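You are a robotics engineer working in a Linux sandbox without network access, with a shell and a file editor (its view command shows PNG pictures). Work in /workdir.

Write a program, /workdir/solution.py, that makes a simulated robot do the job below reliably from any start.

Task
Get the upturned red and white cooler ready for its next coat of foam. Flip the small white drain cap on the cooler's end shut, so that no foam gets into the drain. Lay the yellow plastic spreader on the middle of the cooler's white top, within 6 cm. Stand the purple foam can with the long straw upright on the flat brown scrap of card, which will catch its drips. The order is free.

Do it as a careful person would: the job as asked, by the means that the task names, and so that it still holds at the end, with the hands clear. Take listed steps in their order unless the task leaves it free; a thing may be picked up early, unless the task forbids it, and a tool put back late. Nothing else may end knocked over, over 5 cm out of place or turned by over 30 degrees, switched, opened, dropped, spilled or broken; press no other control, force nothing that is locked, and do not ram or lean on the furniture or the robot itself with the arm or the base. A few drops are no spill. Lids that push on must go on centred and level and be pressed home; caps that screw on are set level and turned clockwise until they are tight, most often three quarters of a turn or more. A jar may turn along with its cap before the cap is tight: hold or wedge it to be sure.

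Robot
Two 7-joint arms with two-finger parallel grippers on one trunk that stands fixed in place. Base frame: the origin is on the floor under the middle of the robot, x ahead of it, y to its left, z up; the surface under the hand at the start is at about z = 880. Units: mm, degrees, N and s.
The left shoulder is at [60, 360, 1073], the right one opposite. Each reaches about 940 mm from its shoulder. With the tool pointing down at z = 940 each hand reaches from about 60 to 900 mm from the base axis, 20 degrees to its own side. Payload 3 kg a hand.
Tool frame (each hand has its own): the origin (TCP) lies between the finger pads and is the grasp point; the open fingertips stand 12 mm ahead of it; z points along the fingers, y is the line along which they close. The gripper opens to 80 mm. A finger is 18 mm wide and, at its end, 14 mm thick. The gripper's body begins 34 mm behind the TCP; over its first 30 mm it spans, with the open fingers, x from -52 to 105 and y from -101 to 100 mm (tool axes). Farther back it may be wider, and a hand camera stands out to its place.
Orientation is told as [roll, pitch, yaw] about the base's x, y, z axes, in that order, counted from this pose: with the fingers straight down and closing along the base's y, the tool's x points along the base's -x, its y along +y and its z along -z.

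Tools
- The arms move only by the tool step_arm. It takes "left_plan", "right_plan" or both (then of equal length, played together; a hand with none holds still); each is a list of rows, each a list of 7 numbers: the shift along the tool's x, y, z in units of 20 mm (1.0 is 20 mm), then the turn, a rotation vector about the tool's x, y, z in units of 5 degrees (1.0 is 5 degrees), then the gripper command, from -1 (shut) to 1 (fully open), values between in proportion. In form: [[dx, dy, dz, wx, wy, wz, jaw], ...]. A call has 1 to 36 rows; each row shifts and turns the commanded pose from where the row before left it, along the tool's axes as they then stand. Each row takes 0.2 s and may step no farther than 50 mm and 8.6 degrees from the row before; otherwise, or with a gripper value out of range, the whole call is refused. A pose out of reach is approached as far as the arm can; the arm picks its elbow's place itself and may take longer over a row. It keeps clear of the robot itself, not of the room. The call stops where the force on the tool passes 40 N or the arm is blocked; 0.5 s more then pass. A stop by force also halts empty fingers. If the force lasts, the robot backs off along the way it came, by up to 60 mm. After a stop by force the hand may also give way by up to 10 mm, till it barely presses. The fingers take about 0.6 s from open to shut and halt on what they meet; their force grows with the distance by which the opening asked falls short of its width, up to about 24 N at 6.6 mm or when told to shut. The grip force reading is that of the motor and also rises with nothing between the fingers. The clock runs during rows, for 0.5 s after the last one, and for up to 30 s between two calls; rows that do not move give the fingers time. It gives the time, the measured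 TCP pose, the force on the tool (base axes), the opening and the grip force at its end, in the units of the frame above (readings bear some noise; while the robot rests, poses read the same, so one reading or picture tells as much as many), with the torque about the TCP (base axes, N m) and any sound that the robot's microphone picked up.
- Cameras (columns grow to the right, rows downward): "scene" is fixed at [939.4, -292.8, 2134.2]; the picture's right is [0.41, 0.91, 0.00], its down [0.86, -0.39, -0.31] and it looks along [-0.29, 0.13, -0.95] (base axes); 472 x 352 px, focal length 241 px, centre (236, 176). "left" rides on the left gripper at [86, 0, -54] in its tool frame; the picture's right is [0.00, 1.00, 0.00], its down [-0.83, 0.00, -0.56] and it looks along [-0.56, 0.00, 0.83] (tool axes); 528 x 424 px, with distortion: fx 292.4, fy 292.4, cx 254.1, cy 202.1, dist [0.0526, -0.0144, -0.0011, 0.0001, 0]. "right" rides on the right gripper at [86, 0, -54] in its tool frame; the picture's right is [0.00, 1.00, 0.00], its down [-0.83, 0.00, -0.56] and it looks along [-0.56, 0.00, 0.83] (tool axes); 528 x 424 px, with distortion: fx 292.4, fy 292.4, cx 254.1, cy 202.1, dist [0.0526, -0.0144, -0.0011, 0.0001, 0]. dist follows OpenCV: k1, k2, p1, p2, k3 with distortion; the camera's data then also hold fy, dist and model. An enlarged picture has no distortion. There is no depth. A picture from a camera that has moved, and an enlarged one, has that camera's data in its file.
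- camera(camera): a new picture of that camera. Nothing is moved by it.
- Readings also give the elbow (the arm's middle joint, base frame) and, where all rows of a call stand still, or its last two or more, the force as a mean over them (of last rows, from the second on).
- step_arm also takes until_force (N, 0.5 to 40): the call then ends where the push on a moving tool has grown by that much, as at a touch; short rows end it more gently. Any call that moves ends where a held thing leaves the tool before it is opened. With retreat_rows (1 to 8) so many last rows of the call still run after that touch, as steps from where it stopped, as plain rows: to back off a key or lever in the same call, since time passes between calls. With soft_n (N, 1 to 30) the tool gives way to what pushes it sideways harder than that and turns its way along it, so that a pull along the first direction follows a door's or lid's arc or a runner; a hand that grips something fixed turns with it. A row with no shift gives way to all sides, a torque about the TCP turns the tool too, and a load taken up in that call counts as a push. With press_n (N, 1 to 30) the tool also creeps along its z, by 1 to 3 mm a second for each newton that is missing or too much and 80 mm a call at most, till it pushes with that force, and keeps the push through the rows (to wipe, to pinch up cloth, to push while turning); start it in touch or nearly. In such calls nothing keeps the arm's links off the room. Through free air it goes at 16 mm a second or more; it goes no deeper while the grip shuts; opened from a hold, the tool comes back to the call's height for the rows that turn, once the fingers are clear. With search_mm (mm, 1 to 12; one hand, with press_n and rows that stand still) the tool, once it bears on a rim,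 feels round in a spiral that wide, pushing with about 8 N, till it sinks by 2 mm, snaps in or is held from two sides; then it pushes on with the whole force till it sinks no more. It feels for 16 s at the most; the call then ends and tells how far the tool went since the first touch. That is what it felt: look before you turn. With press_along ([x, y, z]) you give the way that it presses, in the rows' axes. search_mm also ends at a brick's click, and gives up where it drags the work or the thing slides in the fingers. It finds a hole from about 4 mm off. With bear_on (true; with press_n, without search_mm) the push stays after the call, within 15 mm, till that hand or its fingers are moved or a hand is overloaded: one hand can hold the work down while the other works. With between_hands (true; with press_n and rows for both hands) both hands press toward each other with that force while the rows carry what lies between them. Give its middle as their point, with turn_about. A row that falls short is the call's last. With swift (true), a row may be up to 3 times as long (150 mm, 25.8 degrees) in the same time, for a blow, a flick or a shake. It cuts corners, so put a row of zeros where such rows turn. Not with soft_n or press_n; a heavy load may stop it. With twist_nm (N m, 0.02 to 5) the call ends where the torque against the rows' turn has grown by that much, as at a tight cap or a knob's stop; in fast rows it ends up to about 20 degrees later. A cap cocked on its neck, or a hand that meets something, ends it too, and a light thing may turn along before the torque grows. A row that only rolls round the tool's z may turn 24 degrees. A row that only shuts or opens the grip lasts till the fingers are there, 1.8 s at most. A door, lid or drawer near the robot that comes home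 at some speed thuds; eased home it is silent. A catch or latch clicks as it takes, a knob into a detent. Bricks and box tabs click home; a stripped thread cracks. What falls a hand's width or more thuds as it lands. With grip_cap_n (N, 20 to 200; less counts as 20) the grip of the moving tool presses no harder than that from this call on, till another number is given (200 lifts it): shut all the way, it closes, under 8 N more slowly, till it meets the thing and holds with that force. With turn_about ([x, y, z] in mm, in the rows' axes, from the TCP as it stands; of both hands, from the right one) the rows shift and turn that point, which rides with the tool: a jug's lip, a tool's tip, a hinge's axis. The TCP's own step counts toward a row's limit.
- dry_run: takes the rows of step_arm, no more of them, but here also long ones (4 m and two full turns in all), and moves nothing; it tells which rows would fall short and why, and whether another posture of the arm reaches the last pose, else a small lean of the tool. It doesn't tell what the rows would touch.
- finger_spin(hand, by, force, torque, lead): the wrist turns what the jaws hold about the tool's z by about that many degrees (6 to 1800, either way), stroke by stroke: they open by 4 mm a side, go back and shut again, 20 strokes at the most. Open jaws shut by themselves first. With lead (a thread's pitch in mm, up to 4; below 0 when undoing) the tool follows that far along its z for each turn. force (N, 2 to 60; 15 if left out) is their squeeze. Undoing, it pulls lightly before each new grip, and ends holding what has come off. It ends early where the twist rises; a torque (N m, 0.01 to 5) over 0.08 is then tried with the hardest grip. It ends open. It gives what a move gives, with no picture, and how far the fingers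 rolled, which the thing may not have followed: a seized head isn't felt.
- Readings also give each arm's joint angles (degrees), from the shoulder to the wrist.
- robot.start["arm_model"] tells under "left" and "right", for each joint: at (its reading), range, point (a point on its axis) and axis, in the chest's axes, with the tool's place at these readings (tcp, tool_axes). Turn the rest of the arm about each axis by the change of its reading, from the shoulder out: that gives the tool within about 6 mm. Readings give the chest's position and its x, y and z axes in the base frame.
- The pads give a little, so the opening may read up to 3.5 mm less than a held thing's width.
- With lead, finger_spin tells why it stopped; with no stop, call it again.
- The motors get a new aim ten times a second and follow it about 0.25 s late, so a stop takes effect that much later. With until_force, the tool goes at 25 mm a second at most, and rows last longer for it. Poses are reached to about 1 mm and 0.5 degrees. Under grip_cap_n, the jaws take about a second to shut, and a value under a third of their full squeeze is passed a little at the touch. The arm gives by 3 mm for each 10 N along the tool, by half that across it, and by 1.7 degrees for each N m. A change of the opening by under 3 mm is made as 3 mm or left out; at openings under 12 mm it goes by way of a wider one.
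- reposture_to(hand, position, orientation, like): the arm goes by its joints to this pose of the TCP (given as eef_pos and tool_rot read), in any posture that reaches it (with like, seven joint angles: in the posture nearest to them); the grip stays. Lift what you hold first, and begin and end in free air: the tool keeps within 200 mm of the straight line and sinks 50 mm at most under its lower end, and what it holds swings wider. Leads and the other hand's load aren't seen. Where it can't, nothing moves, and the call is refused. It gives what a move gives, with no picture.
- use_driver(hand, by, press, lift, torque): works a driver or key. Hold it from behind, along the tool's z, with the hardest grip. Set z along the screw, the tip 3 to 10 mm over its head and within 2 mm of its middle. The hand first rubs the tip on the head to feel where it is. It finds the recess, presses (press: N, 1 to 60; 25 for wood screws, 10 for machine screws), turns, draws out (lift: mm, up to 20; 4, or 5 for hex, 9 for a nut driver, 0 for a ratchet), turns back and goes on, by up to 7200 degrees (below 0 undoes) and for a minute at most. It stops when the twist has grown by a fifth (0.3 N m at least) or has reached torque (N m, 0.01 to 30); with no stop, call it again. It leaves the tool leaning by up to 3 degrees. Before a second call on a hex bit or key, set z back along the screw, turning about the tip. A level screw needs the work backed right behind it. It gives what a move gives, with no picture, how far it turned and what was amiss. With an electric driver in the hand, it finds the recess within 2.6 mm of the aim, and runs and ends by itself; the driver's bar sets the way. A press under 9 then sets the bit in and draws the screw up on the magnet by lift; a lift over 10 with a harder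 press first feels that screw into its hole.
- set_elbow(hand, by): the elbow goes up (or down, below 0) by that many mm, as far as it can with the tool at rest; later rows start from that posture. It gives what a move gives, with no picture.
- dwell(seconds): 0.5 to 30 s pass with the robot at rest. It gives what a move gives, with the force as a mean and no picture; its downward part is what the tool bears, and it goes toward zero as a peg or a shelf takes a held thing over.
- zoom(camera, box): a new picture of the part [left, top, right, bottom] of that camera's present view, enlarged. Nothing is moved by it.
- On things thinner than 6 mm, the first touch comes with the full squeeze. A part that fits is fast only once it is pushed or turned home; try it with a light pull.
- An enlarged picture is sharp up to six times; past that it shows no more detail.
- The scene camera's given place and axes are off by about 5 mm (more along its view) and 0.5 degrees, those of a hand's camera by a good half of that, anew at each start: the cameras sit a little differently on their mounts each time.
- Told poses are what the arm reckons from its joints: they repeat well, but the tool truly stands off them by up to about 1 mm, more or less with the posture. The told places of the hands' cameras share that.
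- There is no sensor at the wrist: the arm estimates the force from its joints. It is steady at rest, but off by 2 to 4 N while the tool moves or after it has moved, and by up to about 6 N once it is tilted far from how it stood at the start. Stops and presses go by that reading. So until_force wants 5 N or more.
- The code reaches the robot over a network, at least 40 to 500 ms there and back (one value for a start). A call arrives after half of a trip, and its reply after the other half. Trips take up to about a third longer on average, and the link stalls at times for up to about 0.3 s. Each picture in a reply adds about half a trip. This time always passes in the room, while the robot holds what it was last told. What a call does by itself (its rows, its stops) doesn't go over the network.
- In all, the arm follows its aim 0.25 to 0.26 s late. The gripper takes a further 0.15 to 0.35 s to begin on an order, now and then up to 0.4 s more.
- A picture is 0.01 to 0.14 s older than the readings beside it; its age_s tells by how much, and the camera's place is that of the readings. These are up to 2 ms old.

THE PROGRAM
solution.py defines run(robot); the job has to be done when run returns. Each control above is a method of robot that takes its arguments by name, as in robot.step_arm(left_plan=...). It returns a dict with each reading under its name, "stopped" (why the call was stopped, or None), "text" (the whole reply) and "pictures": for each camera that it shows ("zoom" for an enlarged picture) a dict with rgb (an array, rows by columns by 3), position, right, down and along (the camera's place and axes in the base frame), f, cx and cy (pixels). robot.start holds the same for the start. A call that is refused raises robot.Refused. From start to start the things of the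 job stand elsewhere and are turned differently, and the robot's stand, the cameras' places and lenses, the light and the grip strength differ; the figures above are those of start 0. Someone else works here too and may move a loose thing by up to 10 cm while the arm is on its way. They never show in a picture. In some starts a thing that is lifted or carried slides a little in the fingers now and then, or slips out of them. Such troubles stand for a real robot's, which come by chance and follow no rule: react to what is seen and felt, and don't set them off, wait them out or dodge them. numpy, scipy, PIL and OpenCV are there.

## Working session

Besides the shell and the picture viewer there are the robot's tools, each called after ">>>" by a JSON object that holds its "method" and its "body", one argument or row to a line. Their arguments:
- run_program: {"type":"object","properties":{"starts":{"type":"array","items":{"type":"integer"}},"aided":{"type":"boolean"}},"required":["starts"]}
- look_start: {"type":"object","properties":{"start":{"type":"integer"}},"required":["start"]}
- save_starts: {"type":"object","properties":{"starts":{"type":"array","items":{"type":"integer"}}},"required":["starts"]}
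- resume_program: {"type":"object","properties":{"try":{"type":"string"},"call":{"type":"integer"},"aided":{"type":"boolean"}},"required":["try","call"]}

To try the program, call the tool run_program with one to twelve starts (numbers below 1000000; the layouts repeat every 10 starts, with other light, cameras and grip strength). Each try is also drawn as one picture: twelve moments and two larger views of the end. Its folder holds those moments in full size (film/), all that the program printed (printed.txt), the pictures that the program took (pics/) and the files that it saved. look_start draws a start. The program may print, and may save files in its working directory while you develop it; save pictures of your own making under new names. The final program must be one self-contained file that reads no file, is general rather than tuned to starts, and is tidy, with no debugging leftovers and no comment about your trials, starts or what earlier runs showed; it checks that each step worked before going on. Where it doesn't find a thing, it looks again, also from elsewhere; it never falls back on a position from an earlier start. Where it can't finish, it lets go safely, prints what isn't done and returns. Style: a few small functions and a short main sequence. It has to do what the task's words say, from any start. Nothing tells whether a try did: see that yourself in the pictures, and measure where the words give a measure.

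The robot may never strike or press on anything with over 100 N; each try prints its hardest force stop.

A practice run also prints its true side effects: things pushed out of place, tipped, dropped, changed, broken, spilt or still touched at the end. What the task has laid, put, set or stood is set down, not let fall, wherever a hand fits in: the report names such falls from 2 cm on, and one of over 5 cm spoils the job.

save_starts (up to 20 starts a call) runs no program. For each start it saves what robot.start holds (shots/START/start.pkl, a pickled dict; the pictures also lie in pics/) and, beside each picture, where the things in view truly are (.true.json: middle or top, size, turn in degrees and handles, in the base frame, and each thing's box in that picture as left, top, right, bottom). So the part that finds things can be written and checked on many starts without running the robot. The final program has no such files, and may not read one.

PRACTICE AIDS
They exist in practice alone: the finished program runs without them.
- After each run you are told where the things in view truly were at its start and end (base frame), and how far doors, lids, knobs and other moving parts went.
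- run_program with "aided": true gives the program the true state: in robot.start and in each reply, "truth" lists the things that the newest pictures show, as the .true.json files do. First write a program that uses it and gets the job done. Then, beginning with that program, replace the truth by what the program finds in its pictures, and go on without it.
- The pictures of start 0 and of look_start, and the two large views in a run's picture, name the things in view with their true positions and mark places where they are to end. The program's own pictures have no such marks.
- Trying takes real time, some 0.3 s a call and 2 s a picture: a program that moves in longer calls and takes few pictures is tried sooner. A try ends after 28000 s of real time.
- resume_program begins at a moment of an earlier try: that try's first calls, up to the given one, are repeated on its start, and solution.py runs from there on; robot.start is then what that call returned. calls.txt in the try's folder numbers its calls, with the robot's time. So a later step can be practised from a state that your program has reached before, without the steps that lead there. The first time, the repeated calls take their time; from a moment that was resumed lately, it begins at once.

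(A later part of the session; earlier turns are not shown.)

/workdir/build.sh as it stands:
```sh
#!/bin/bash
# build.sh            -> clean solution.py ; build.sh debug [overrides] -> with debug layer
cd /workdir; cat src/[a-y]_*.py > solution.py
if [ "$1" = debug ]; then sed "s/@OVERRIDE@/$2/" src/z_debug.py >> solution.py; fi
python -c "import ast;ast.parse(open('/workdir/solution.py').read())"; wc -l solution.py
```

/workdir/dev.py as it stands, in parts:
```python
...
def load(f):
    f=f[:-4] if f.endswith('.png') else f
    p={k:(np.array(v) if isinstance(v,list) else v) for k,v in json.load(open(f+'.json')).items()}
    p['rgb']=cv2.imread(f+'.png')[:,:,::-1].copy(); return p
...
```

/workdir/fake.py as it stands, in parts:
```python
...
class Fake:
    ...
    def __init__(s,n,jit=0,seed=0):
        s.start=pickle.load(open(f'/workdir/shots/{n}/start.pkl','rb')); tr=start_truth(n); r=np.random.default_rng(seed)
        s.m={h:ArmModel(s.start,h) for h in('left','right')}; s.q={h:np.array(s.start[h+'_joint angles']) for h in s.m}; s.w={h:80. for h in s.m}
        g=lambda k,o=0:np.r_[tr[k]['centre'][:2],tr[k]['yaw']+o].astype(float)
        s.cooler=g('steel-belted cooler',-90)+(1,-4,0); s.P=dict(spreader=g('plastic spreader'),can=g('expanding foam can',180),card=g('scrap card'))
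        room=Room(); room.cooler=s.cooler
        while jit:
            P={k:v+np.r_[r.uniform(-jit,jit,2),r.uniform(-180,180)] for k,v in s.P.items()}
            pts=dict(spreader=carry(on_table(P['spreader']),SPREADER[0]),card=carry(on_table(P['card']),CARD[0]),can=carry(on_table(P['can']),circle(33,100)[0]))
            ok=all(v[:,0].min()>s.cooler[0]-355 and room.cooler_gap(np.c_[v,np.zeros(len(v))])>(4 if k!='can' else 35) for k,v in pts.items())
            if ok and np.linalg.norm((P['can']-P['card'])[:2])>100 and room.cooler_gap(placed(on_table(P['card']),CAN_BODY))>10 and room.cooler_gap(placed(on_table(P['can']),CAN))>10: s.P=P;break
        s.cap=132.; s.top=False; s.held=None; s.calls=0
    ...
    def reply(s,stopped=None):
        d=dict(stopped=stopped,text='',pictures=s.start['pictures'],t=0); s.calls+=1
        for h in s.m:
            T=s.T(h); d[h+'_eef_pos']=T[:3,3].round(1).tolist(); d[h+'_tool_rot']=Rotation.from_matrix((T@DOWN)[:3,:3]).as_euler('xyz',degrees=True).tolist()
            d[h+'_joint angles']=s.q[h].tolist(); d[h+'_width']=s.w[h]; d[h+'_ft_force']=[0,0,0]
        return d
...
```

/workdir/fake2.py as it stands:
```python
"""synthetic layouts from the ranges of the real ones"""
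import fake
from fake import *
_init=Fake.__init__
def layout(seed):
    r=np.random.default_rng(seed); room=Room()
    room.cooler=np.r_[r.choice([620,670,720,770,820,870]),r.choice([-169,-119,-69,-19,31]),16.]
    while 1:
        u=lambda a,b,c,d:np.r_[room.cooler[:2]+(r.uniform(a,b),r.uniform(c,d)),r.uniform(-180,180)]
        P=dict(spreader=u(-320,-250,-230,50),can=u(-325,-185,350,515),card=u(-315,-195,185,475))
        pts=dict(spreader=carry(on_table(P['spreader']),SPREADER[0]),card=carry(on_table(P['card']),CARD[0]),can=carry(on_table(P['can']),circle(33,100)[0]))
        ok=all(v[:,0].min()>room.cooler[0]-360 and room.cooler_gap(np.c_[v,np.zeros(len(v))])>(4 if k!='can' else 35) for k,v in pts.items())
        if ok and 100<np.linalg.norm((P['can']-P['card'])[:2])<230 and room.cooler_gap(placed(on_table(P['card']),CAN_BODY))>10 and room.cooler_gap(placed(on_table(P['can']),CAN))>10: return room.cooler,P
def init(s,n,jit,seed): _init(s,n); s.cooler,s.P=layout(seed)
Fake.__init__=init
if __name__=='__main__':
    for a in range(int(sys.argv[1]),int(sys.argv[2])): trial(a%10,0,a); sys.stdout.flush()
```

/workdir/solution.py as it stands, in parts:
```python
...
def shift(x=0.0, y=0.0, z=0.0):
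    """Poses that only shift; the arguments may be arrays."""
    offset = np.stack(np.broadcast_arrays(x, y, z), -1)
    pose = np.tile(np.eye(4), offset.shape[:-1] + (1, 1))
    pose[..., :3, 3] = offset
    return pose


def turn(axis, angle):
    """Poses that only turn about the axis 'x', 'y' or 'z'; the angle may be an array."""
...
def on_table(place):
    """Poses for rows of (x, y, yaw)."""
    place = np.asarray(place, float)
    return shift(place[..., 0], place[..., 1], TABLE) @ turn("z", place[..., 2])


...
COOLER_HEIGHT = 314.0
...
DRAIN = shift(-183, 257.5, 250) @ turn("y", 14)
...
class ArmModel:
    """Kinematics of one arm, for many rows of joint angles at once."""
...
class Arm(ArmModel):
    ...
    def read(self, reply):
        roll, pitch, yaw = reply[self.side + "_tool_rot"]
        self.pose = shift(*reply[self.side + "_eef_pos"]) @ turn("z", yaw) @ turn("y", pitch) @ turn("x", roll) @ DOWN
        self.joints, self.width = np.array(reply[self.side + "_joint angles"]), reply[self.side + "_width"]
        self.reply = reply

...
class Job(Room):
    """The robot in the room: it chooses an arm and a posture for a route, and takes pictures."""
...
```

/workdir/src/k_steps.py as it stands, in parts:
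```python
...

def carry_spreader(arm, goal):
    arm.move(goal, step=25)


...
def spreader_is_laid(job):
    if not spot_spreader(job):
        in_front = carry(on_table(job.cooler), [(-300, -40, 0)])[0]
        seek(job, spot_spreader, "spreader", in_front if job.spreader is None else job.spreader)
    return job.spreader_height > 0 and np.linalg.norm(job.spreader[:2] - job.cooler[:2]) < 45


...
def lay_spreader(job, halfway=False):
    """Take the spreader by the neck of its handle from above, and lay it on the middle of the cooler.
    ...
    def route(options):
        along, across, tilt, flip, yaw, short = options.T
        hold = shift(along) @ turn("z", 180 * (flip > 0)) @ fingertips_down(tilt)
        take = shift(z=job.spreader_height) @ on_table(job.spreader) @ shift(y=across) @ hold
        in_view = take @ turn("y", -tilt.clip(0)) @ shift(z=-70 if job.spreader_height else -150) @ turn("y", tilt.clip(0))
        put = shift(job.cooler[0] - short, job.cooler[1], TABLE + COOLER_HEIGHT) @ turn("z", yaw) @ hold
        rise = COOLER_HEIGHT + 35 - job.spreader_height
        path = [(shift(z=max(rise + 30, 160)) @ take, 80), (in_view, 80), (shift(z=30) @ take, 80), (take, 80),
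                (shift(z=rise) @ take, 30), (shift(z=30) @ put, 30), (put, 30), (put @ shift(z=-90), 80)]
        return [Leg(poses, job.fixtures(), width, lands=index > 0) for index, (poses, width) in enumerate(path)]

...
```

```bash
cd /workdir && python - <<'EOF'
def sub(p,a,b):
    s=open(p).read(); assert s.count(a)==1,(p,a,s.count(a)); open(p,'w').write(s.replace(a,b))
p='src/k_steps.py'
sub(p,'''        in_view = take @ turn("y", -tilt.clip(0)) @ shift(z=-70 if job.spreader_height else -150) @ turn("y", tilt.clip(0))
''','''        rise = COOLER_HEIGHT + 35 - job.spreader_height
        in_view = take @ turn("y", -tilt.clip(0)) @ shift(z=-min(rise + 30, 150)) @ turn("y", tilt.clip(0))
''')
sub(p,'''        rise = COOLER_HEIGHT + 35 - job.spreader_height
        path = [(shift(z=max(rise + 30, 160)) @ take, 80),''','''        path = [(shift(z=rise + 30) @ take, 80),''')
sub(p,"job.cooler[:2]) < 45","job.cooler[:2]) < 50")
EOF
sed -n 148,182p src/k_steps.py; ./build.sh; awk 'length>120' solution.py
cat > t52.py <<'EOF'
import fake
from fake import *
st=pickle.load(open('runs/029_start41208/state.pkl','rb'))
f=Fake(41208) if 0 else None
import dev
f=Fake(8); f.start=pickle.load(open('shots/41208/start.pkl','rb')); f.m={h:ArmModel(f.start,h) for h in('left','right')}
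for h in f.q: f.q[h]=np.array(st[h+'_joint angles'])
fake.find_mount_error=lambda *a:np.zeros(3)
job=Job(f)
for a in job.arms: a.read(f.reply())
job.arms[1].parked=True
job.cooler=f.cooler; job.drain=on_table(f.cooler)@DRAIN; job.cap_angle=0; job.can=f.P['can']; job.card=f.P['card']
job.spreader=np.array((724.8,-155,-16.8)); job.spreader_height=314; f.P['spreader']=job.spreader.copy(); f.top=True
fake.find_spreader=lambda v,c,s,h=0:(f.P['spreader'],float((h>0)==f.top))
lay_spreader(job); print(f.P['spreader'],job.cooler)
EOF
OMP_NUM_THREADS=1 python t52.py
```

```text
def lay_spreader(job, halfway=False):
    """Take the spreader by the neck of its handle from above, and lay it on the middle of the cooler.

    Where no grip on the table reaches that far, it is laid on the near side of the top, to be taken anew.
    """
    def route(options):
        along, across, tilt, flip, yaw, short = options.T
        hold = shift(along) @ turn("z", 180 * (flip > 0)) @ fingertips_down(tilt)
        take = shift(z=job.spreader_height) @ on_table(job.spreader) @ shift(y=across) @ hold
        rise = COOLER_HEIGHT + 35 - job.spreader_height
        in_view = take @ turn("y", -tilt.clip(0)) @ shift(z=-min(rise + 30, 150)) @ turn("y", tilt.clip(0))
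        put = shift(job.cooler[0] - short, job.cooler[1], TABLE + COOLER_HEIGHT) @ turn("z", yaw) @ hold
        path = [(shift(z=rise + 30) @ take, 80), (in_view, 80), (shift(z=30) @ take, 80), (take, 80),
                (shift(z=rise) @ take, 30), (shift(z=30) @ put, 30), (put, 30), (put @ shift(z=-90), 80)]
        return [Leg(poses, job.fixtures(), width, lands=index > 0) for index, (poses, width) in enumerate(path)]

    try:
        arm, options = job.begin(route, (-5, 0, 8, 0, 0, 85 if halfway else 12), (6, 14, 35, 1, 180, 16))
    except Trouble:
        if halfway or job.spreader_height:
            raise
        gap = job.cooler_gap(np.array([(*job.spreader[:2], TABLE, 0)]))
        return draw_out_spreader(job, 120 - gap) if gap < 105 else lay_spreader(job, halfway=True)
    try:
        take, lifted, over, put, _ = close_in(job, arm, route, options, spot_spreader)
        touch_down(arm, take)
        transfer(arm, 27, carry_spreader, take, lifted, over, put)
    finally:
        if arm.pose[2, 3] < TABLE + COOLER_HEIGHT:
            arm.move(shift(z=TABLE + 390 - arm.pose[2, 3]) @ arm.pose)
        else:
            arm.move(arm.pose @ shift(z=-90))


def can_is_on_card(job):
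1017 solution.py
[  0    0.0] plan lay_spreader right [[-4.9  1.4 15.5  0.   4.7 12. ]] [ -10.5   25.    44.2   64.8  -28.3   85.6 -134.5] room [27.1] 2.0s
[ 758.2 -170.4    4.7] [ 770. -169.   16.]
```

```bash
cd /workdir && export OMP_NUM_THREADS=1; (timeout 560 python fake2.py 0 20 > o1.txt 2>&1 &) ; timeout 560 python fake2.py 20 40 > o2.txt 2>&1; sleep 10; cat o1.txt o2.txt | grep -E "All done|Not done|Nothing|Trying|Error" | sort | uniq -c; ./build.sh debug halfway
```

```text
     36 All done.
1106 solution.py
```

>>> {"method": "run_program", "body": {
  "starts": [41208,700452,83536,15563],
  "aided": true
}}

```text
start 41208: the program ran to its end; ended at 265 s after 128 calls; force stops 0; side effects: none; picture: runs/031_start41208/film.png
truly, at the start (base frame, mm): drain cap middle [512.0, 34.0, 1132.0], turned to 132.0 degrees (shut 0.0, open 140.0); plastic spreader middle [483.0, -311.0, 884.0], turned 173.0 degrees; steel-belted cooler middle [769.0, -165.0, 1052.0], turned 106.0 degrees; expanding foam can middle [456.0, 194.0, 987.0], turned -174.0 degrees; scrap card middle [538.0, 295.0, 881.0], turned -175.0 degrees; straw tip middle [546.0, 203.0, 1218.0], slid to 0.0 (shut 0.0, open 8.0); foam trigger middle [474.0, 196.0, 1133.0], slid to -0.0 (shut 0.0, open 4.0)
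truly, at the end (base frame, mm): drain cap middle [526.0, 15.0, 1130.0], turned to -0.0 degrees (shut 0.0, open 140.0); plastic spreader middle [760.0, -170.0, 1198.0], turned -15.0 degrees; steel-belted cooler middle [769.0, -164.0, 1052.0], turned 106.0 degrees; expanding foam can middle [541.0, 292.0, 989.0], turned 174.0 degrees; scrap card middle [538.0, 295.0, 881.0], turned -175.0 degrees; cleaner spray bottle trigger middle [510.0, 741.0, 1060.0], turned to -0.0 degrees (shut 0.0, open 20.0)
truly, parts that move: drain cap turns from 0 (shut) to 140 (open) degrees: 132 at the start, -0 to 132 on the way, -0 at the end; straw tip slides from 0 (shut) to 8 (open) mm: 0 at the start, 0 to 0 on the way, 0 at the end; foam trigger slides from 0 (shut) to 4 (open) mm: -0 at the start, -0 to -0 on the way, -0 at the end; cleaner spray bottle trigger turns from 0 (shut) to 20 (open) degrees: -0 at the start, -0 to -0 on the way, -0 at the end; drain end carrying handle turns from 0 (shut) to 168 (open) degrees: -0 at the start, -0 to -0 on the way, -0 at the end; cooler lid turns from 0 (shut) to 100 (open) degrees: -0 at the start, -0 to -0 on the way, -0 at the end
Trying to lay the spreader on the cooler: it is out of sight
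All done.

start 700452: the program ran to its end; ended at 267 s after 159 calls; force stops 0; side effects: none; picture: runs/031_start700452/film.png
truly, at the start (base frame, mm): drain cap middle [612.0, 34.0, 1132.0], turned to 132.0 degrees (shut 0.0, open 140.0); plastic spreader middle [610.0, -262.0, 884.0], turned 158.0 degrees; steel-belted cooler middle [869.0, -165.0, 1052.0], turned 106.0 degrees; expanding foam can middle [576.0, 295.0, 987.0], turned 160.0 degrees; scrap card middle [609.0, 161.0, 881.0], turned -81.0 degrees
truly, at the end (base frame, mm): drain cap middle [626.0, 14.0, 1130.0], turned to -0.0 degrees (shut 0.0, open 140.0); plastic spreader middle [868.0, -170.0, 1198.0], turned 180.0 degrees; steel-belted cooler middle [869.0, -164.0, 1052.0], turned 106.0 degrees; expanding foam can middle [610.0, 160.0, 989.0], turned 122.0 degrees; scrap card middle [609.0, 161.0, 881.0], turned -81.0 degrees; lid middle [590.0, 620.0, 953.0], turned 90.0 degrees; straw tip middle [657.0, 83.0, 1221.0], slid to 0.0 (shut 0.0, open 8.0); cleaner spray bottle middle [600.0, 770.0, 992.0], turned 110.0 degrees
truly, parts that move: drain cap turns from 0 (shut) to 140 (open) degrees: 132 at the start, -0 to 132 on the way, -0 at the end; foam trigger slides from 0 (shut) to 4 (open) mm: -0 at the start, -0 to -0 on the way, -0 at the end; straw tip slides from 0 (shut) to 8 (open) mm: 0 at the start, 0 to 0 on the way, 0 at the end; cleaner spray bottle trigger turns from 0 (shut) to 20 (open) degrees: -0 at the start, -0 to -0 on the way, -0 at the end; drain end carrying handle turns from 0 (shut) to 168 (open) degrees: -0 at the start, -0 to -0 on the way, -0 at the end; cooler lid turns from 0 (shut) to 100 (open) degrees: -0 at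 the start, -0 to -0 on the way, -0 at the end
Trying to lay the spreader on the cooler: the right arm didn't get there (stopped in row 5 (right hand): the held thing left the tool; the commanded pose is now the measured one)
Trying to lay the spreader on the cooler: the right arm didn't get there (stopped in row 6 (right hand): the held thing left the tool; the commanded pose is now the measured one)
Trying to lay the spreader on the cooler: the right arm didn't get there (stopped in row 4 (right hand): the held thing left the tool; the commanded pose is now the measured one)
All done.

start 83536: the program ran to its end; ended at 246 s after 155 calls; force stops 0; side effects: none; picture: runs/031_start83536/film.png
truly, at the start (base frame, mm): drain cap middle [412.0, 135.0, 1132.0], turned to 132.0 degrees (shut 0.0, open 140.0); plastic spreader middle [378.0, -237.0, 884.0], turned -37.0 degrees; steel-belted cooler middle [669.0, -64.0, 1052.0], turned 106.0 degrees; expanding foam can middle [388.0, 377.0, 987.0], turned -113.0 degrees; scrap card middle [384.0, 217.0, 881.0], turned 110.0 degrees; straw tip middle [424.0, 460.0, 1218.0], slid to 0.0 (shut 0.0, open 8.0); foam trigger middle [395.0, 394.0, 1133.0], slid to -0.0 (shut 0.0, open 4.0)
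truly, at the end (base frame, mm): drain cap middle [426.0, 114.0, 1130.0], turned to -0.0 degrees (shut 0.0, open 140.0); plastic spreader middle [660.0, -70.0, 1198.0], turned -92.0 degrees; steel-belted cooler middle [669.0, -64.0, 1052.0], turned 106.0 degrees; expanding foam can middle [384.0, 218.0, 989.0], turned -132.0 degrees; scrap card middle [384.0, 217.0, 881.0], turned 110.0 degrees; cleaner spray bottle trigger middle [410.0, 841.0, 1060.0], turned to -0.0 degrees (shut 0.0, open 20.0); straw tip middle [445.0, 285.0, 1221.0], slid to 0.0 (shut 0.0, open 8.0); lid middle [390.0, 720.0, 953.0], turned 90.0 degrees
truly, parts that move: drain cap turns from 0 (shut) to 140 (open) degrees: 132 at the start, -0 to 132 on the way, -0 at the end; straw tip slides from 0 (shut) to 8 (open) mm: 0 at the start, 0 to 0 on the way, 0 at the end; foam trigger slides from 0 (shut) to 4 (open) mm: -0 at the start, -0 to -0 on the way, -0 at the end; cleaner spray bottle trigger turns from 0 (shut) to 20 (open) degrees: -0 at the start, -0 to -0 on the way, -0 at the end; drain end carrying handle turns from 0 (shut) to 168 (open) degrees: -0 at the start, -0 to -0 on the way, -0 at the end; cooler lid turns from 0 (shut) to 100 (open) degrees: -0 at the start, -0 to -0 on the way, -0 at the end; plain end carrying handle turns from 0 (shut) to 168 (open) degrees: -0 at the start, -0 to -0 on the way, -0 at the end; tool case clasp turns from 0 (shut) to 75 (open) degrees: 0 at the start, 0 to 0 on the way, 0 at the end
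Trying to lay the spreader on the cooler: it is out of sight
All done.

start 15563: the program ran to its end; ended at 214 s after 117 calls; force stops 0; side effects: none; picture: runs/031_start15563/film.png
truly, at the start (base frame, mm): drain cap middle [512.0, 234.0, 1132.0], turned to 132.0 degrees (shut 0.0, open 140.0); plastic spreader middle [474.0, -145.0, 884.0], turned -46.0 degrees; steel-belted cooler middle [769.0, 35.0, 1052.0], turned 106.0 degrees; expanding foam can middle [451.0, 404.0, 987.0], turned 73.0 degrees; scrap card middle [491.0, 221.0, 881.0], turned -67.0 degrees; straw tip middle [425.0, 317.0, 1218.0], slid to 0.0 (shut 0.0, open 8.0); foam trigger middle [446.0, 387.0, 1133.0], slid to -0.0 (shut 0.0, open 4.0)
truly, at the end (base frame, mm): drain cap middle [526.0, 214.0, 1130.0], turned to -0.0 degrees (shut 0.0, open 140.0); plastic spreader middle [751.0, 31.0, 1198.0], turned 23.0 degrees; steel-belted cooler middle [769.0, 36.0, 1052.0], turned 106.0 degrees; expanding foam can middle [495.0, 223.0, 989.0], turned 39.0 degrees; scrap card middle [491.0, 221.0, 881.0], turned -67.0 degrees; straw tip middle [424.0, 167.0, 1221.0], slid to -0.0 (shut 0.0, open 8.0)
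truly, parts that move: drain cap turns from 0 (shut) to 140 (open) degrees: 132 at the start, -0 to 132 on the way, -0 at the end; straw tip slides from 0 (shut) to 8 (open) mm: 0 at the start, 0 to 0 on the way, -0 at the end; foam trigger slides from 0 (shut) to 4 (open) mm: -0 at the start, -0 to -0 on the way, -0 at the end; drain end carrying handle turns from 0 (shut) to 168 (open) degrees: -0 at the start, -0 to -0 on the way, -0 at the end; cooler lid turns from 0 (shut) to 100 (open) degrees: -0 at the start, -0 to -0 on the way, -0 at the end; cooler latch turns from 0 (shut) to 90 (open) degrees: -0 at the start, -0 to -0 on the way, -0 at the end
All done.
```

```bash
cd /workdir && cat o1.txt o2.txt | grep -E "All done|Not done|Nothing|Trying|Error" | sort | uniq -c; for s in 41208 700452 83536 15563; do echo == $s; grep -E "SLIDE|TROUBLE|find_spreader|plan lay|TRUTH plastic" runs/031_start$s/log.txt | cut -c1-150; done
```

```text
     40 All done.
== 41208
[ 26   66.0] find_spreader 2 [553.  -45.9 -78.2] fit 0.07 err [ 70.  265.1 108.8] 0.5s
[ 28   66.0] find_spreader 2 [ 474.7 -306.5 -190.5] fit 0.30 err [-8.3  4.5 -3.5] 0.9s
[ 32   77.2] find_spreader 2 [568.6 146.2 -76.2] fit 0.03 err [ 85.6 457.2 110.8] 1.1s
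[ 34   77.2] find_spreader 2 [ 478.7 -315.3  173.4] fit 0.68 err [-4.3 -4.3  0.4] 1.4s
[ 34   77.2] plan lay_spreader right [[ -5.7  -0.5  12.    0.2 -55.5  90.3]] [-10.3 -14.8  12.6 102.7   5.  103.6   8.8] room [23.7] 5.2s
[ 37   92.3] find_spreader 1 [ 485.6 -308.7  173.7] fit 0.87 err [2.6 2.3 0.7] 0.1s
[ 39   94.4] find_spreader 1 [ 485.3 -308.7 -185.9] fit 0.89 err [2.3 2.3 1.1] 0.1s
[ 40   97.2]    TRUTH plastic spreader [483.0, -311.0, 884.0] -> [504.0, -371.0, 884.0] 164.0 0 None
[ 41   97.2]    TRUTH plastic spreader [504.0, -371.0, 884.0] -> [514.0, -402.0, 884.0] 163.0 0 None
[ 41   97.2] find_spreader 1 [ 458.5 -426.3   68.8] fit 0.25 err [-55.5 -24.3 -94.2] 0.1s
[ 43   97.2] find_spreader 2 [ 499.5 -410.   143.5] fit 0.10 err [-14.5  -8.  -19.5] 0.2s
[ 43   97.2] TROUBLE it is out of sight
[ 46  102.4] find_spreader 2 [ 528.2 -193.7  107.8] fit 0.16 err [ 14.2 208.3 -55.2] 0.5s
[ 48  102.4] find_spreader 2 [ 516.8 -401.7  162.6] fit 0.67 err [ 2.8  0.3 -0.4] 0.9s
[ 48  102.4] plan lay_spreader right [[ -5.1   1.    9.8   0.4 -18.9  83.9]] [-38.5 -10.8  28.3  97.8   6.3 101.5   7. ] room [23.4] 5.0s
[ 51  116.3] find_spreader 1 [ 515.9 -402.8  163.6] fit 0.96 err [ 1.9 -0.8  0.6] 0.1s
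[ 53  119.3] find_spreader 1 [ 516.5 -402.4  163.1] fit 1.00 err [ 2.5 -0.4  0.1] 0.1s
[ 57  132.9]    TRUTH plastic spreader [514.0, -403.0, 884.0] -> [520.0, -406.0, 1230.0] 166.0 2 None
[ 58  141.3]    TRUTH plastic spreader [520.0, -406.0, 1230.0] -> [682.0, -167.0, 1226.0] -16.0 2 None
[ 59  144.6]    TRUTH plastic spreader [682.0, -167.0, 1226.0] -> [683.0, -167.0, 1202.0] -16.0 2 None
[ 60  147.6]    TRUTH plastic spreader [683.0, -167.0, 1202.0] -> [682.0, -167.0, 1198.0] -16.0 0 None
[ 64  151.6] find_spreader 2 [ 679.6 -167.4  -15.2] fit 1.00 err [-2.4 -0.4  0.8] 0.7s
[ 64  151.6] plan lay_spreader right [[ -2.9   4.1  16.7   0.6 -13.9  11. ]] [ -27.7   14.4   56.8   81.3  -23.6   78.6 -135.7] room [27.2] 3.2s
[ 67  158.7] find_spreader 1 [ 679.6 -167.8  -15.4] fit 1.00 err [-2.4 -0.8  0.6] 0.1s
[ 69  160.9] find_spreader 1 [ 680.  -167.6  -15.7] fit 1.00 err [-2.  -0.6  0.3] 0.1s
[ 72  170.5]    TRUTH plastic spreader [682.0, -167.0, 1198.0] -> [683.0, -165.0, 1198.0] -17.0 0 None
[ 73  171.8]    TRUTH plastic spreader [683.0, -165.0, 1198.0] -> [683.0, -165.0, 1233.0] -17.0 0 None
[ 74  173.8]    TRUTH plastic spreader [683.0, -165.0, 1233.0] -> [760.0, -170.0, 1228.0] -16.0 0 None
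[ 75  177.1]    TRUTH plastic spreader [760.0, -170.0, 1228.0] -> [760.0, -170.0, 1206.0] -15.0 0 None
[ 76  180.4]    TRUTH plastic spreader [760.0, -170.0, 1206.0] -> [760.0, -170.0, 1198.0] -15.0 0 None
[ 80  184.6] find_spreader 2 [ 757.9 -170.4  -14.8] fit 1.00 err [-2.1 -0.4  0.2] 0.5s
[100  218.7] SLIDE True true 0.9
[102  221.3] SLIDE True true 0.4
[104  223.9] SLIDE True true 0.6
[106  226.6] SLIDE True true 0.9
[108  229.2] SLIDE True true 0.2
[121  247.9] find_spreader 2 [ 760.3 -174.5  -16.6] fit 0.08 err [ 0.3 -4.5 -1.6] 0.5s
[123  247.9] find_spreader 2 [ 801.2   84.  -172.8] fit 0.06 err [  41.2  254.  -157.8] 0.9s
[128  263.4] find_spreader 2 [ 758.5 -170.3  -16.6] fit 0.57 err [-1.5 -0.3 -1.6] 0.5s
== 700452
[ 27   59.0] find_spreader 2 [645.  -81.2 -24.5] fit 0.08 err [ 35.  180.8 177.5] 0.5s
[ 29   59.0] find_spreader 2 [ 609.2 -258.7  158.3] fit 0.32 err [-0.8  3.3  0.3] 0.8s
[ 33   66.8] find_spreader 2 [740.4 132.9 140. ] fit 0.01 err [130.4 394.9 -18. ] 0.6s
[ 35   66.8] find_spreader 2 [ 606.1 -264.9  158.4] fit 0.73 err [-3.9 -2.9  0.4] 0.9s
[ 35   66.8] plan lay_spreader right [[ -2.7  -1.6  18.8  -0.3 180.   84.3]] [  59.5  -13.4  -40.7  104.4  -21.7   72.2 -135.6] room [19.5] 7.3s
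[ 40   82.4] find_spreader 1 [ 610.5 -262.5  157.6] fit 0.98 err [ 0.5 -0.5 -0.4] 0.1s
[ 42   84.4] find_spreader 1 [ 612.6 -263.4  158.4] fit 0.92 err [ 2.6 -1.4  0.4] 0.1s
[ 46   93.8]    TRUTH plastic spreader [610.0, -262.0, 884.0] -> [621.0, -253.0, 884.0] 151.0 0 None
[ 46   93.8] TROUBLE the right arm didn't get there (stopped in row 5 (right hand): the held thing left the tool; the commanded pose is now the measur
[ 50   98.0] find_spreader 2 [ 699.9 -281.8  -17.8] fit 0.10 err [  78.9  -28.8 -168.8] 0.4s
[ 52   98.0] find_spreader 2 [ 620.6 -251.4  150.4] fit 0.78 err [-0.4  1.6 -0.6] 0.9s
[ 52   98.0] plan lay_spreader right [[ -3.9   9.   27.   -0.6 153.2  87.3]] [  39.7  -11.1  -21.8  107.1  -25.9   66.2 -125.7] room [12.6] 4.9s
[ 55  109.0] find_spreader 1 [ 621.7 -252.3  150.4] fit 0.99 err [ 0.7  0.7 -0.6] 0.1s
[ 57  111.7] find_spreader 1 [ 621.3 -253.4  150.9] fit 0.75 err [ 0.3 -0.4 -0.1] 0.1s
[ 60  120.3]    TRUTH plastic spreader [621.0, -253.0, 884.0] -> [623.0, -264.0, 884.0] 150.0 0 None
[ 61  121.8]    TRUTH plastic spreader [623.0, -264.0, 884.0] -> [623.0, -269.0, 884.0] 146.0 0 None
[ 61  121.8] TROUBLE the right arm didn't get there (stopped in row 6 (right hand): the held thing left the tool; the commanded pose is now the measur
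[ 65  126.2] find_spreader 2 [ 629.9 -209.3   94.2] fit 0.10 err [  6.9  59.7 -51.8] 0.4s
[ 67  126.2] find_spreader 2 [ 622.1 -267.8  145.3] fit 0.72 err [-0.9  1.2 -0.7] 0.8s
[ 67  126.2] plan lay_spreader right [[ -0.9  12.5  26.2  -0.1 146.3  79.9]] [  34.7  -11.1  -18.4  106.7  -25.4   68.3 -123. ] room [14.5] 3.9s
[ 70  135.8] find_spreader 1 [ 623.5 -268.9  146.2] fit 1.00 err [0.5 0.1 0.2] 0.1s
[ 72  137.8] find_spreader 1 [ 624.6 -269.4  146.3] fit 0.72 err [ 1.6 -0.4  0.3] 0.1s
[ 75  146.6]    TRUTH plastic spreader [623.0, -269.0, 884.0] -> [620.0, -281.0, 884.0] 146.0 1 None
[ 76  150.0]    TRUTH plastic spreader [620.0, -281.0, 884.0] -> [621.0, -284.0, 1231.0] 146.0 1 None
[ 77  152.4]    TRUTH plastic spreader [621.0, -284.0, 1231.0] -> [795.0, -173.0, 1226.0] 146.0 4 None
[ 78  155.4]    TRUTH plastic spreader [795.0, -173.0, 1226.0] -> [795.0, -173.0, 1202.0] 146.0 3 None
[ 79  157.5]    TRUTH plastic spreader [795.0, -173.0, 1202.0] -> [795.0, -172.0, 1199.0] 146.0 3 None
[ 84  162.3] find_spreader 2 [ 794.  -171.7  146.2] fit 1.00 err [-1.   0.3  0.2] 0.5s
[ 84  162.3] plan lay_spreader right [[  -9.2   -2.8   32.8   -0.6 -172.7    6.7]] [  30.    33.6  -17.8   50.9  -15.5   75.7 -128.3] room [12.7] 1.8s
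[ 87  166.9] find_spreader 1 [ 796.3 -174.1  146.4] fit 0.87 err [ 1.3 -2.1  0.4] 0.1s
[ 89  168.2] find_spreader 1 [ 794.5 -171.7  145.3] fit 0.68 err [-0.5  0.3 -0.7] 0.1s
[ 92  176.5]    TRUTH plastic spreader [795.0, -172.0, 1198.0] -> [808.0, -178.0, 1198.0] 146.0 0 None
[ 93  177.5]    TRUTH plastic spreader [808.0, -178.0, 1198.0] -> [806.0, -178.0, 1232.0] 145.0 0 None
[ 94  178.7]    TRUTH plastic spreader [806.0, -178.0, 1232.0] -> [821.0, -174.0, 1198.0] 153.0 0 None
[ 94  178.7] TROUBLE the right arm didn't get there (stopped in row 4 (right hand): the held thing left the tool; the commanded pose is now the measur
[ 98  182.1] find_spreader 2 [ 820.3 -174.9  153.4] fit 1.00 err [-0.7 -0.9  0.4] 0.5s
[ 98  182.1] plan lay_spreader right [[  -4.5   -4.7   35.1   -0.3 -180.    11.7]] [  29.6   36.3  -20.1   48.5  -11.9   70.6 -136. ] room [10.3] 1.5s
[101  186.3] find_spreader 1 [ 823.2 -176.2  153.2] fit 0.87 err [ 2.2 -2.2  0.2] 0.1s
[103  187.8] find_spreader 1 [ 820.  -175.4  153.6] fit 0.66 err [-1.  -1.4  0.6] 0.1s
[106  195.9]    TRUTH plastic spreader [821.0, -174.0, 1198.0] -> [833.0, -177.0, 1198.0] 153.0 0 None
[107  196.9]    TRUTH plastic spreader [833.0, -177.0, 1198.0] -> [829.0, -175.0, 1232.0] 153.0 1 None
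[108  198.8]    TRUTH plastic spreader [829.0, -175.0, 1232.0] -> [868.0, -170.0, 1227.0] -180.0 0 None
[109  201.8]    TRUTH plastic spreader [868.0, -170.0, 1227.0] -> [868.0, -170.0, 1204.0] -180.0 0 None
[110  204.8]    TRUTH plastic spreader [868.0, -170.0, 1204.0] -> [868.0, -170.0, 1198.0] 180.0 0 None
[114  208.9] find_spreader 2 [ 867.1 -170.2  179.9] fit 1.00 err [-0.9 -0.2 -0.1] 0.5s
[133  233.8] SLIDE True true -0.5
[135  236.0] SLIDE True true -0.5
[137  238.2] SLIDE True true -0.2
[139  240.6] SLIDE True true -0.5
[141  242.8] SLIDE True true -0.2
[154  259.3] find_spreader 2 [ 672.6   91.8 -187.1] fit 0.07 err [-195.4  261.8   -7.1] 0.5s
[156  259.3] find_spreader 2 [ 715.9 -139.8  -76.2] fit 0.14 err [-152.1   30.2  103.8] 0.9s
[159  266.9] find_spreader 2 [ 865.4 -171.  -179.3] fit 0.73 err [-2.6 -1.   0.7] 0.5s
== 83536
[ 25   58.5] find_spreader 2 [454.6  35.6 -77.1] fit 0.09 err [ 76.6 272.6 -40.1] 0.5s
[ 27   58.5] find_spreader 2 [ 372.7 -232.9  -35.6] fit 0.30 err [-5.3  4.1  1.4] 0.9s
[ 31   65.4] find_spreader 2 [ 417.7 -378.9  -30. ] fit 0.10 err [  39.7 -141.9    7. ] 0.8s
[ 33   65.4] find_spreader 2 [ 373.6 -235.2  -37. ] fit 0.64 err [-4.4  1.8 -0. ] 1.0s
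[ 33   65.4] plan lay_spreader right [[ -4.9   5.9  18.6  -0.1 -67.3  88.5]] [ 27.1 -31.   -9.6 118.2  10.7 102.7  57.8] room [23.5] 8.1s
[ 36   78.2] find_spreader 1 [ 376.3 -237.8  -35.6] fit 0.52 err [-1.7 -0.8  1.4] 0.1s
[ 37   80.3]    TRUTH plastic spreader [378.0, -237.0, 884.0] -> [388.0, -286.0, 884.0] -37.0 0 None
[ 38   80.3]    TRUTH plastic spreader [388.0, -286.0, 884.0] -> [393.0, -313.0, 884.0] -36.0 0 None
[ 38   80.3] find_spreader 1 [ 391.3 -296.5  -35. ] fit 0.34 err [-1.7 16.5  1. ] 0.1s
[ 39   80.3]    TRUTH plastic spreader [393.0, -313.0, 884.0] -> [395.0, -320.0, 884.0] -36.0 0 None
[ 40   80.3] find_spreader 2 [ 373.7 -311.2  -38.9] fit 0.15 err [-21.3   8.8  -2.9] 0.2s
[ 40   80.3] TROUBLE it is out of sight
[ 43   83.8] find_spreader 2 [ 434.8 -102.6  109.1] fit 0.19 err [ 39.8 217.4 145.1] 0.5s
[ 45   83.8] find_spreader 2 [ 392.5 -322.   -35.4] fit 0.42 err [-2.5 -2.   0.6] 0.8s
[ 50   91.8] find_spreader 2 [422.7 144.  159.4] fit 0.04 err [  27.7  464.  -164.6] 0.5s
[ 52   91.8] find_spreader 2 [ 394.1 -321.6  -37.1] fit 0.62 err [-0.9 -1.6 -1.1] 0.9s
[ 52   91.8] plan lay_spreader right [[ -2.7  -1.   15.7  -0.3 -95.   82.5]] [-76.7 -53.1  41.9 113.2  34.4 123.8   0.7] room [24.1] 5.5s
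[ 56  105.5] find_spreader 1 [ 394.3 -319.5  -35.2] fit 0.53 err [-0.7  0.5  0.8] 0.1s
[ 58  107.5] find_spreader 1 [ 394.2 -318.7  -36.2] fit 0.65 err [-0.8  1.3 -0.2] 0.1s
[ 62  118.9]    TRUTH plastic spreader [394.0, -321.0, 884.0] -> [395.0, -319.0, 1233.0] -37.0 1 None
[ 63  122.8]    TRUTH plastic spreader [395.0, -319.0, 1233.0] -> [587.0, -70.0, 1229.0] -96.0 1 None
[ 64  126.0]    TRUTH plastic spreader [587.0, -70.0, 1229.0] -> [587.0, -70.0, 1204.0] -96.0 1 None
[ 65  129.0]    TRUTH plastic spreader [587.0, -70.0, 1204.0] -> [587.0, -71.0, 1198.0] -96.0 0 None
[ 69  133.0] find_spreader 2 [587.2 -71.  -95.7] fit 1.00 err [0.2 0.  0.3] 0.4s
[ 69  133.0] plan lay_spreader right [[ -2.1   4.4  18.7  -0.1 -90.6   9.4]] [-87.5 -40.4  77.6  84.8  59.3 100.7  95.8] room [24.9] 3.4s
[ 72  139.1] find_spreader 1 [587.8 -70.8 -95.7] fit 0.99 err [0.8 0.2 0.3] 0.1s
[ 74  140.5] find_spreader 1 [587.8 -70.  -95.9] fit 0.95 err [0.8 1.  0.1] 0.1s
[ 77  149.2]    TRUTH plastic spreader [587.0, -71.0, 1198.0] -> [592.0, -71.0, 1198.0] -97.0 0 None
[ 78  150.3]    TRUTH plastic spreader [592.0, -71.0, 1198.0] -> [592.0, -72.0, 1232.0] -97.0 0 None
[ 79  151.6]    TRUTH plastic spreader [592.0, -72.0, 1232.0] -> [660.0, -69.0, 1228.0] -92.0 0 None
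[ 80  154.6]    TRUTH plastic spreader [660.0, -69.0, 1228.0] -> [660.0, -69.0, 1205.0] -92.0 0 None
[ 81  157.6]    TRUTH plastic spreader [660.0, -69.0, 1205.0] -> [660.0, -70.0, 1198.0] -92.0 0 None
[ 85  161.0] find_spreader 2 [659.3 -69.4 -91.6] fit 1.00 err [-0.7  0.6  0.4] 0.4s
[106  188.2] SLIDE True true 0.6
[108  190.2] SLIDE True true 2.6
[110  192.2] SLIDE True true 2.6
[112  194.3] SLIDE True true 2.7
[114  196.3] SLIDE True true 2.0
[127  212.3] find_spreader 2 [656.  -62.5 -92.6] fit 0.15 err [-4.   7.5 -0.6] 0.5s
[129  212.3] find_spreader 2 [ 560.1  138.5 -152.2] fit 0.09 err [-99.9 208.5 -60.2] 0.9s
[132  220.3] find_spreader 2 [658.  -67.8 -93.7] fit 0.27 err [-2.   2.2 -1.7] 0.5s
[134  220.3] find_spreader 2 [ 572.1  143.5 -151.9] fit 0.09 err [-87.9 213.5 -59.9] 0.8s
[137  224.8] find_spreader 2 [658.1 -68.3 -93.7] fit 0.21 err [-1.9  1.7 -1.7] 0.5s
[139  224.8] find_spreader 2 [ 572.2  143.1 -151.9] fit 0.09 err [-87.8 213.1 -59.9] 0.9s
[143  232.2] find_spreader 2 [656.1 -62.7 -92.4] fit 0.11 err [-3.9  7.3 -0.4] 0.5s
[145  232.2] find_spreader 2 [ 560.5  138.8 -152.2] fit 0.09 err [-99.5 208.8 -60.2] 0.9s
[149  239.3] find_spreader 2 [656.2 -62.9 -92.6] fit 0.15 err [-3.8  7.1 -0.6] 0.5s
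[151  239.3] find_spreader 2 [429.5 139.9  95.9] fit 0.13 err [-230.5  209.9 -172.1] 0.8s
[155  245.8] find_spreader 2 [658.  -68.8 -92.1] fit 0.72 err [-2.   1.2 -0.1] 0.6s
== 15563
[ 27   60.9] find_spreader 2 [554.9 133.7 -76. ] fit 0.09 err [ 80.9 278.7 -30. ] 0.7s
[ 29   60.9] find_spreader 2 [ 475.4 -144.2  -45.3] fit 0.37 err [1.4 0.8 0.7] 0.9s
[ 34   72.0] find_spreader 2 [ 530.2 -245.  -176.7] fit 0.03 err [  56.2 -100.  -130.7] 0.6s
[ 36   72.0] find_spreader 2 [ 472.  -147.3  -46. ] fit 0.63 err [-2.  -2.3  0. ] 1.3s
[ 36   72.0] plan lay_spreader right [[-5.5 -2.4 17.3  0.3 -3.6 84.5]] [ 72.4 -23.  -29.  110.6 -28.2  90.2 -88.6] room [22.9] 6.1s
[ 40   86.8] find_spreader 1 [ 475.2 -144.2  -46.5] fit 0.73 err [ 1.2  0.8 -0.5] 0.1s
[ 42   89.3] find_spreader 1 [ 474.2 -143.6  -45.7] fit 1.00 err [0.2 1.4 0.3] 0.1s
[ 46  101.8]    TRUTH plastic spreader [474.0, -146.0, 884.0] -> [473.0, -145.0, 1233.0] -45.0 0 None
[ 47  104.9]    TRUTH plastic spreader [473.0, -145.0, 1233.0] -> [686.0, 31.0, 1227.0] -3.0 0 None
[ 48  108.1]    TRUTH plastic spreader [686.0, 31.0, 1227.0] -> [687.0, 31.0, 1204.0] -3.0 0 None
[ 49  111.3]    TRUTH plastic spreader [687.0, 31.0, 1204.0] -> [686.0, 31.0, 1198.0] -3.0 0 None
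[ 53  115.1] find_spreader 2 [684.9  31.7  -1.7] fit 1.00 err [-1.1  0.7  1.3] 0.5s
[ 53  115.1] plan lay_spreader right [[-5.7  2.6 22.5  0.5 24.8 20.6]] [  63.1   30.8  -43.4   59.4   10.1   76.8 -151.2] room [22.8] 1.8s
[ 56  120.5] find_spreader 1 [684.9  31.5  -1.6] fit 1.00 err [-1.1  0.5  1.4] 0.1s
[ 58  122.4] find_spreader 1 [684.6  31.1  -1.1] fit 1.00 err [-1.4  0.1  1.9] 0.1s
[ 61  131.4]    TRUTH plastic spreader [686.0, 31.0, 1198.0] -> [687.0, 34.0, 1198.0] -4.0 0 None
[ 62  132.6]    TRUTH plastic spreader [687.0, 34.0, 1198.0] -> [685.0, 33.0, 1232.0] -4.0 1 None
[ 63  134.6]    TRUTH plastic spreader [685.0, 33.0, 1232.0] -> [750.0, 30.0, 1229.0] 23.0 1 None
[ 64  138.0]    TRUTH plastic spreader [750.0, 30.0, 1229.0] -> [751.0, 31.0, 1205.0] 23.0 1 None
[ 65  141.3]    TRUTH plastic spreader [751.0, 31.0, 1205.0] -> [750.0, 30.0, 1198.0] 23.0 0 None
[ 69  144.6] find_spreader 2 [749.3  31.5  23.2] fit 1.00 err [-1.7  0.5  0.2] 1.0s
[ 89  173.6] SLIDE True true 0.8
[ 91  176.0] SLIDE True true 1.0
[ 93  178.4] SLIDE True true 0.9
[ 95  180.9] SLIDE True true 1.3
[ 97  183.3] SLIDE True true 1.0
[ 99  185.7] SLIDE True true 0.5
[112  203.4] find_spreader 2 [755.9  25.2  29.2] fit 0.16 err [ 4.9 -5.8  6.2] 0.5s
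[114  203.4] find_spreader 2 [ 677.4  246.4 -151.7] fit 0.10 err [ -73.6  215.4 -174.7] 0.8s
[117  213.6] find_spreader 2 [748.4  29.2  22.5] fit 0.47 err [-2.6 -1.8 -0.5] 0.4s
```

```bash
cd /workdir && ./build.sh && cp solution.py final_v3.py && grep -c DEBUG solution.py
```

```text
1017 solution.py
0
```

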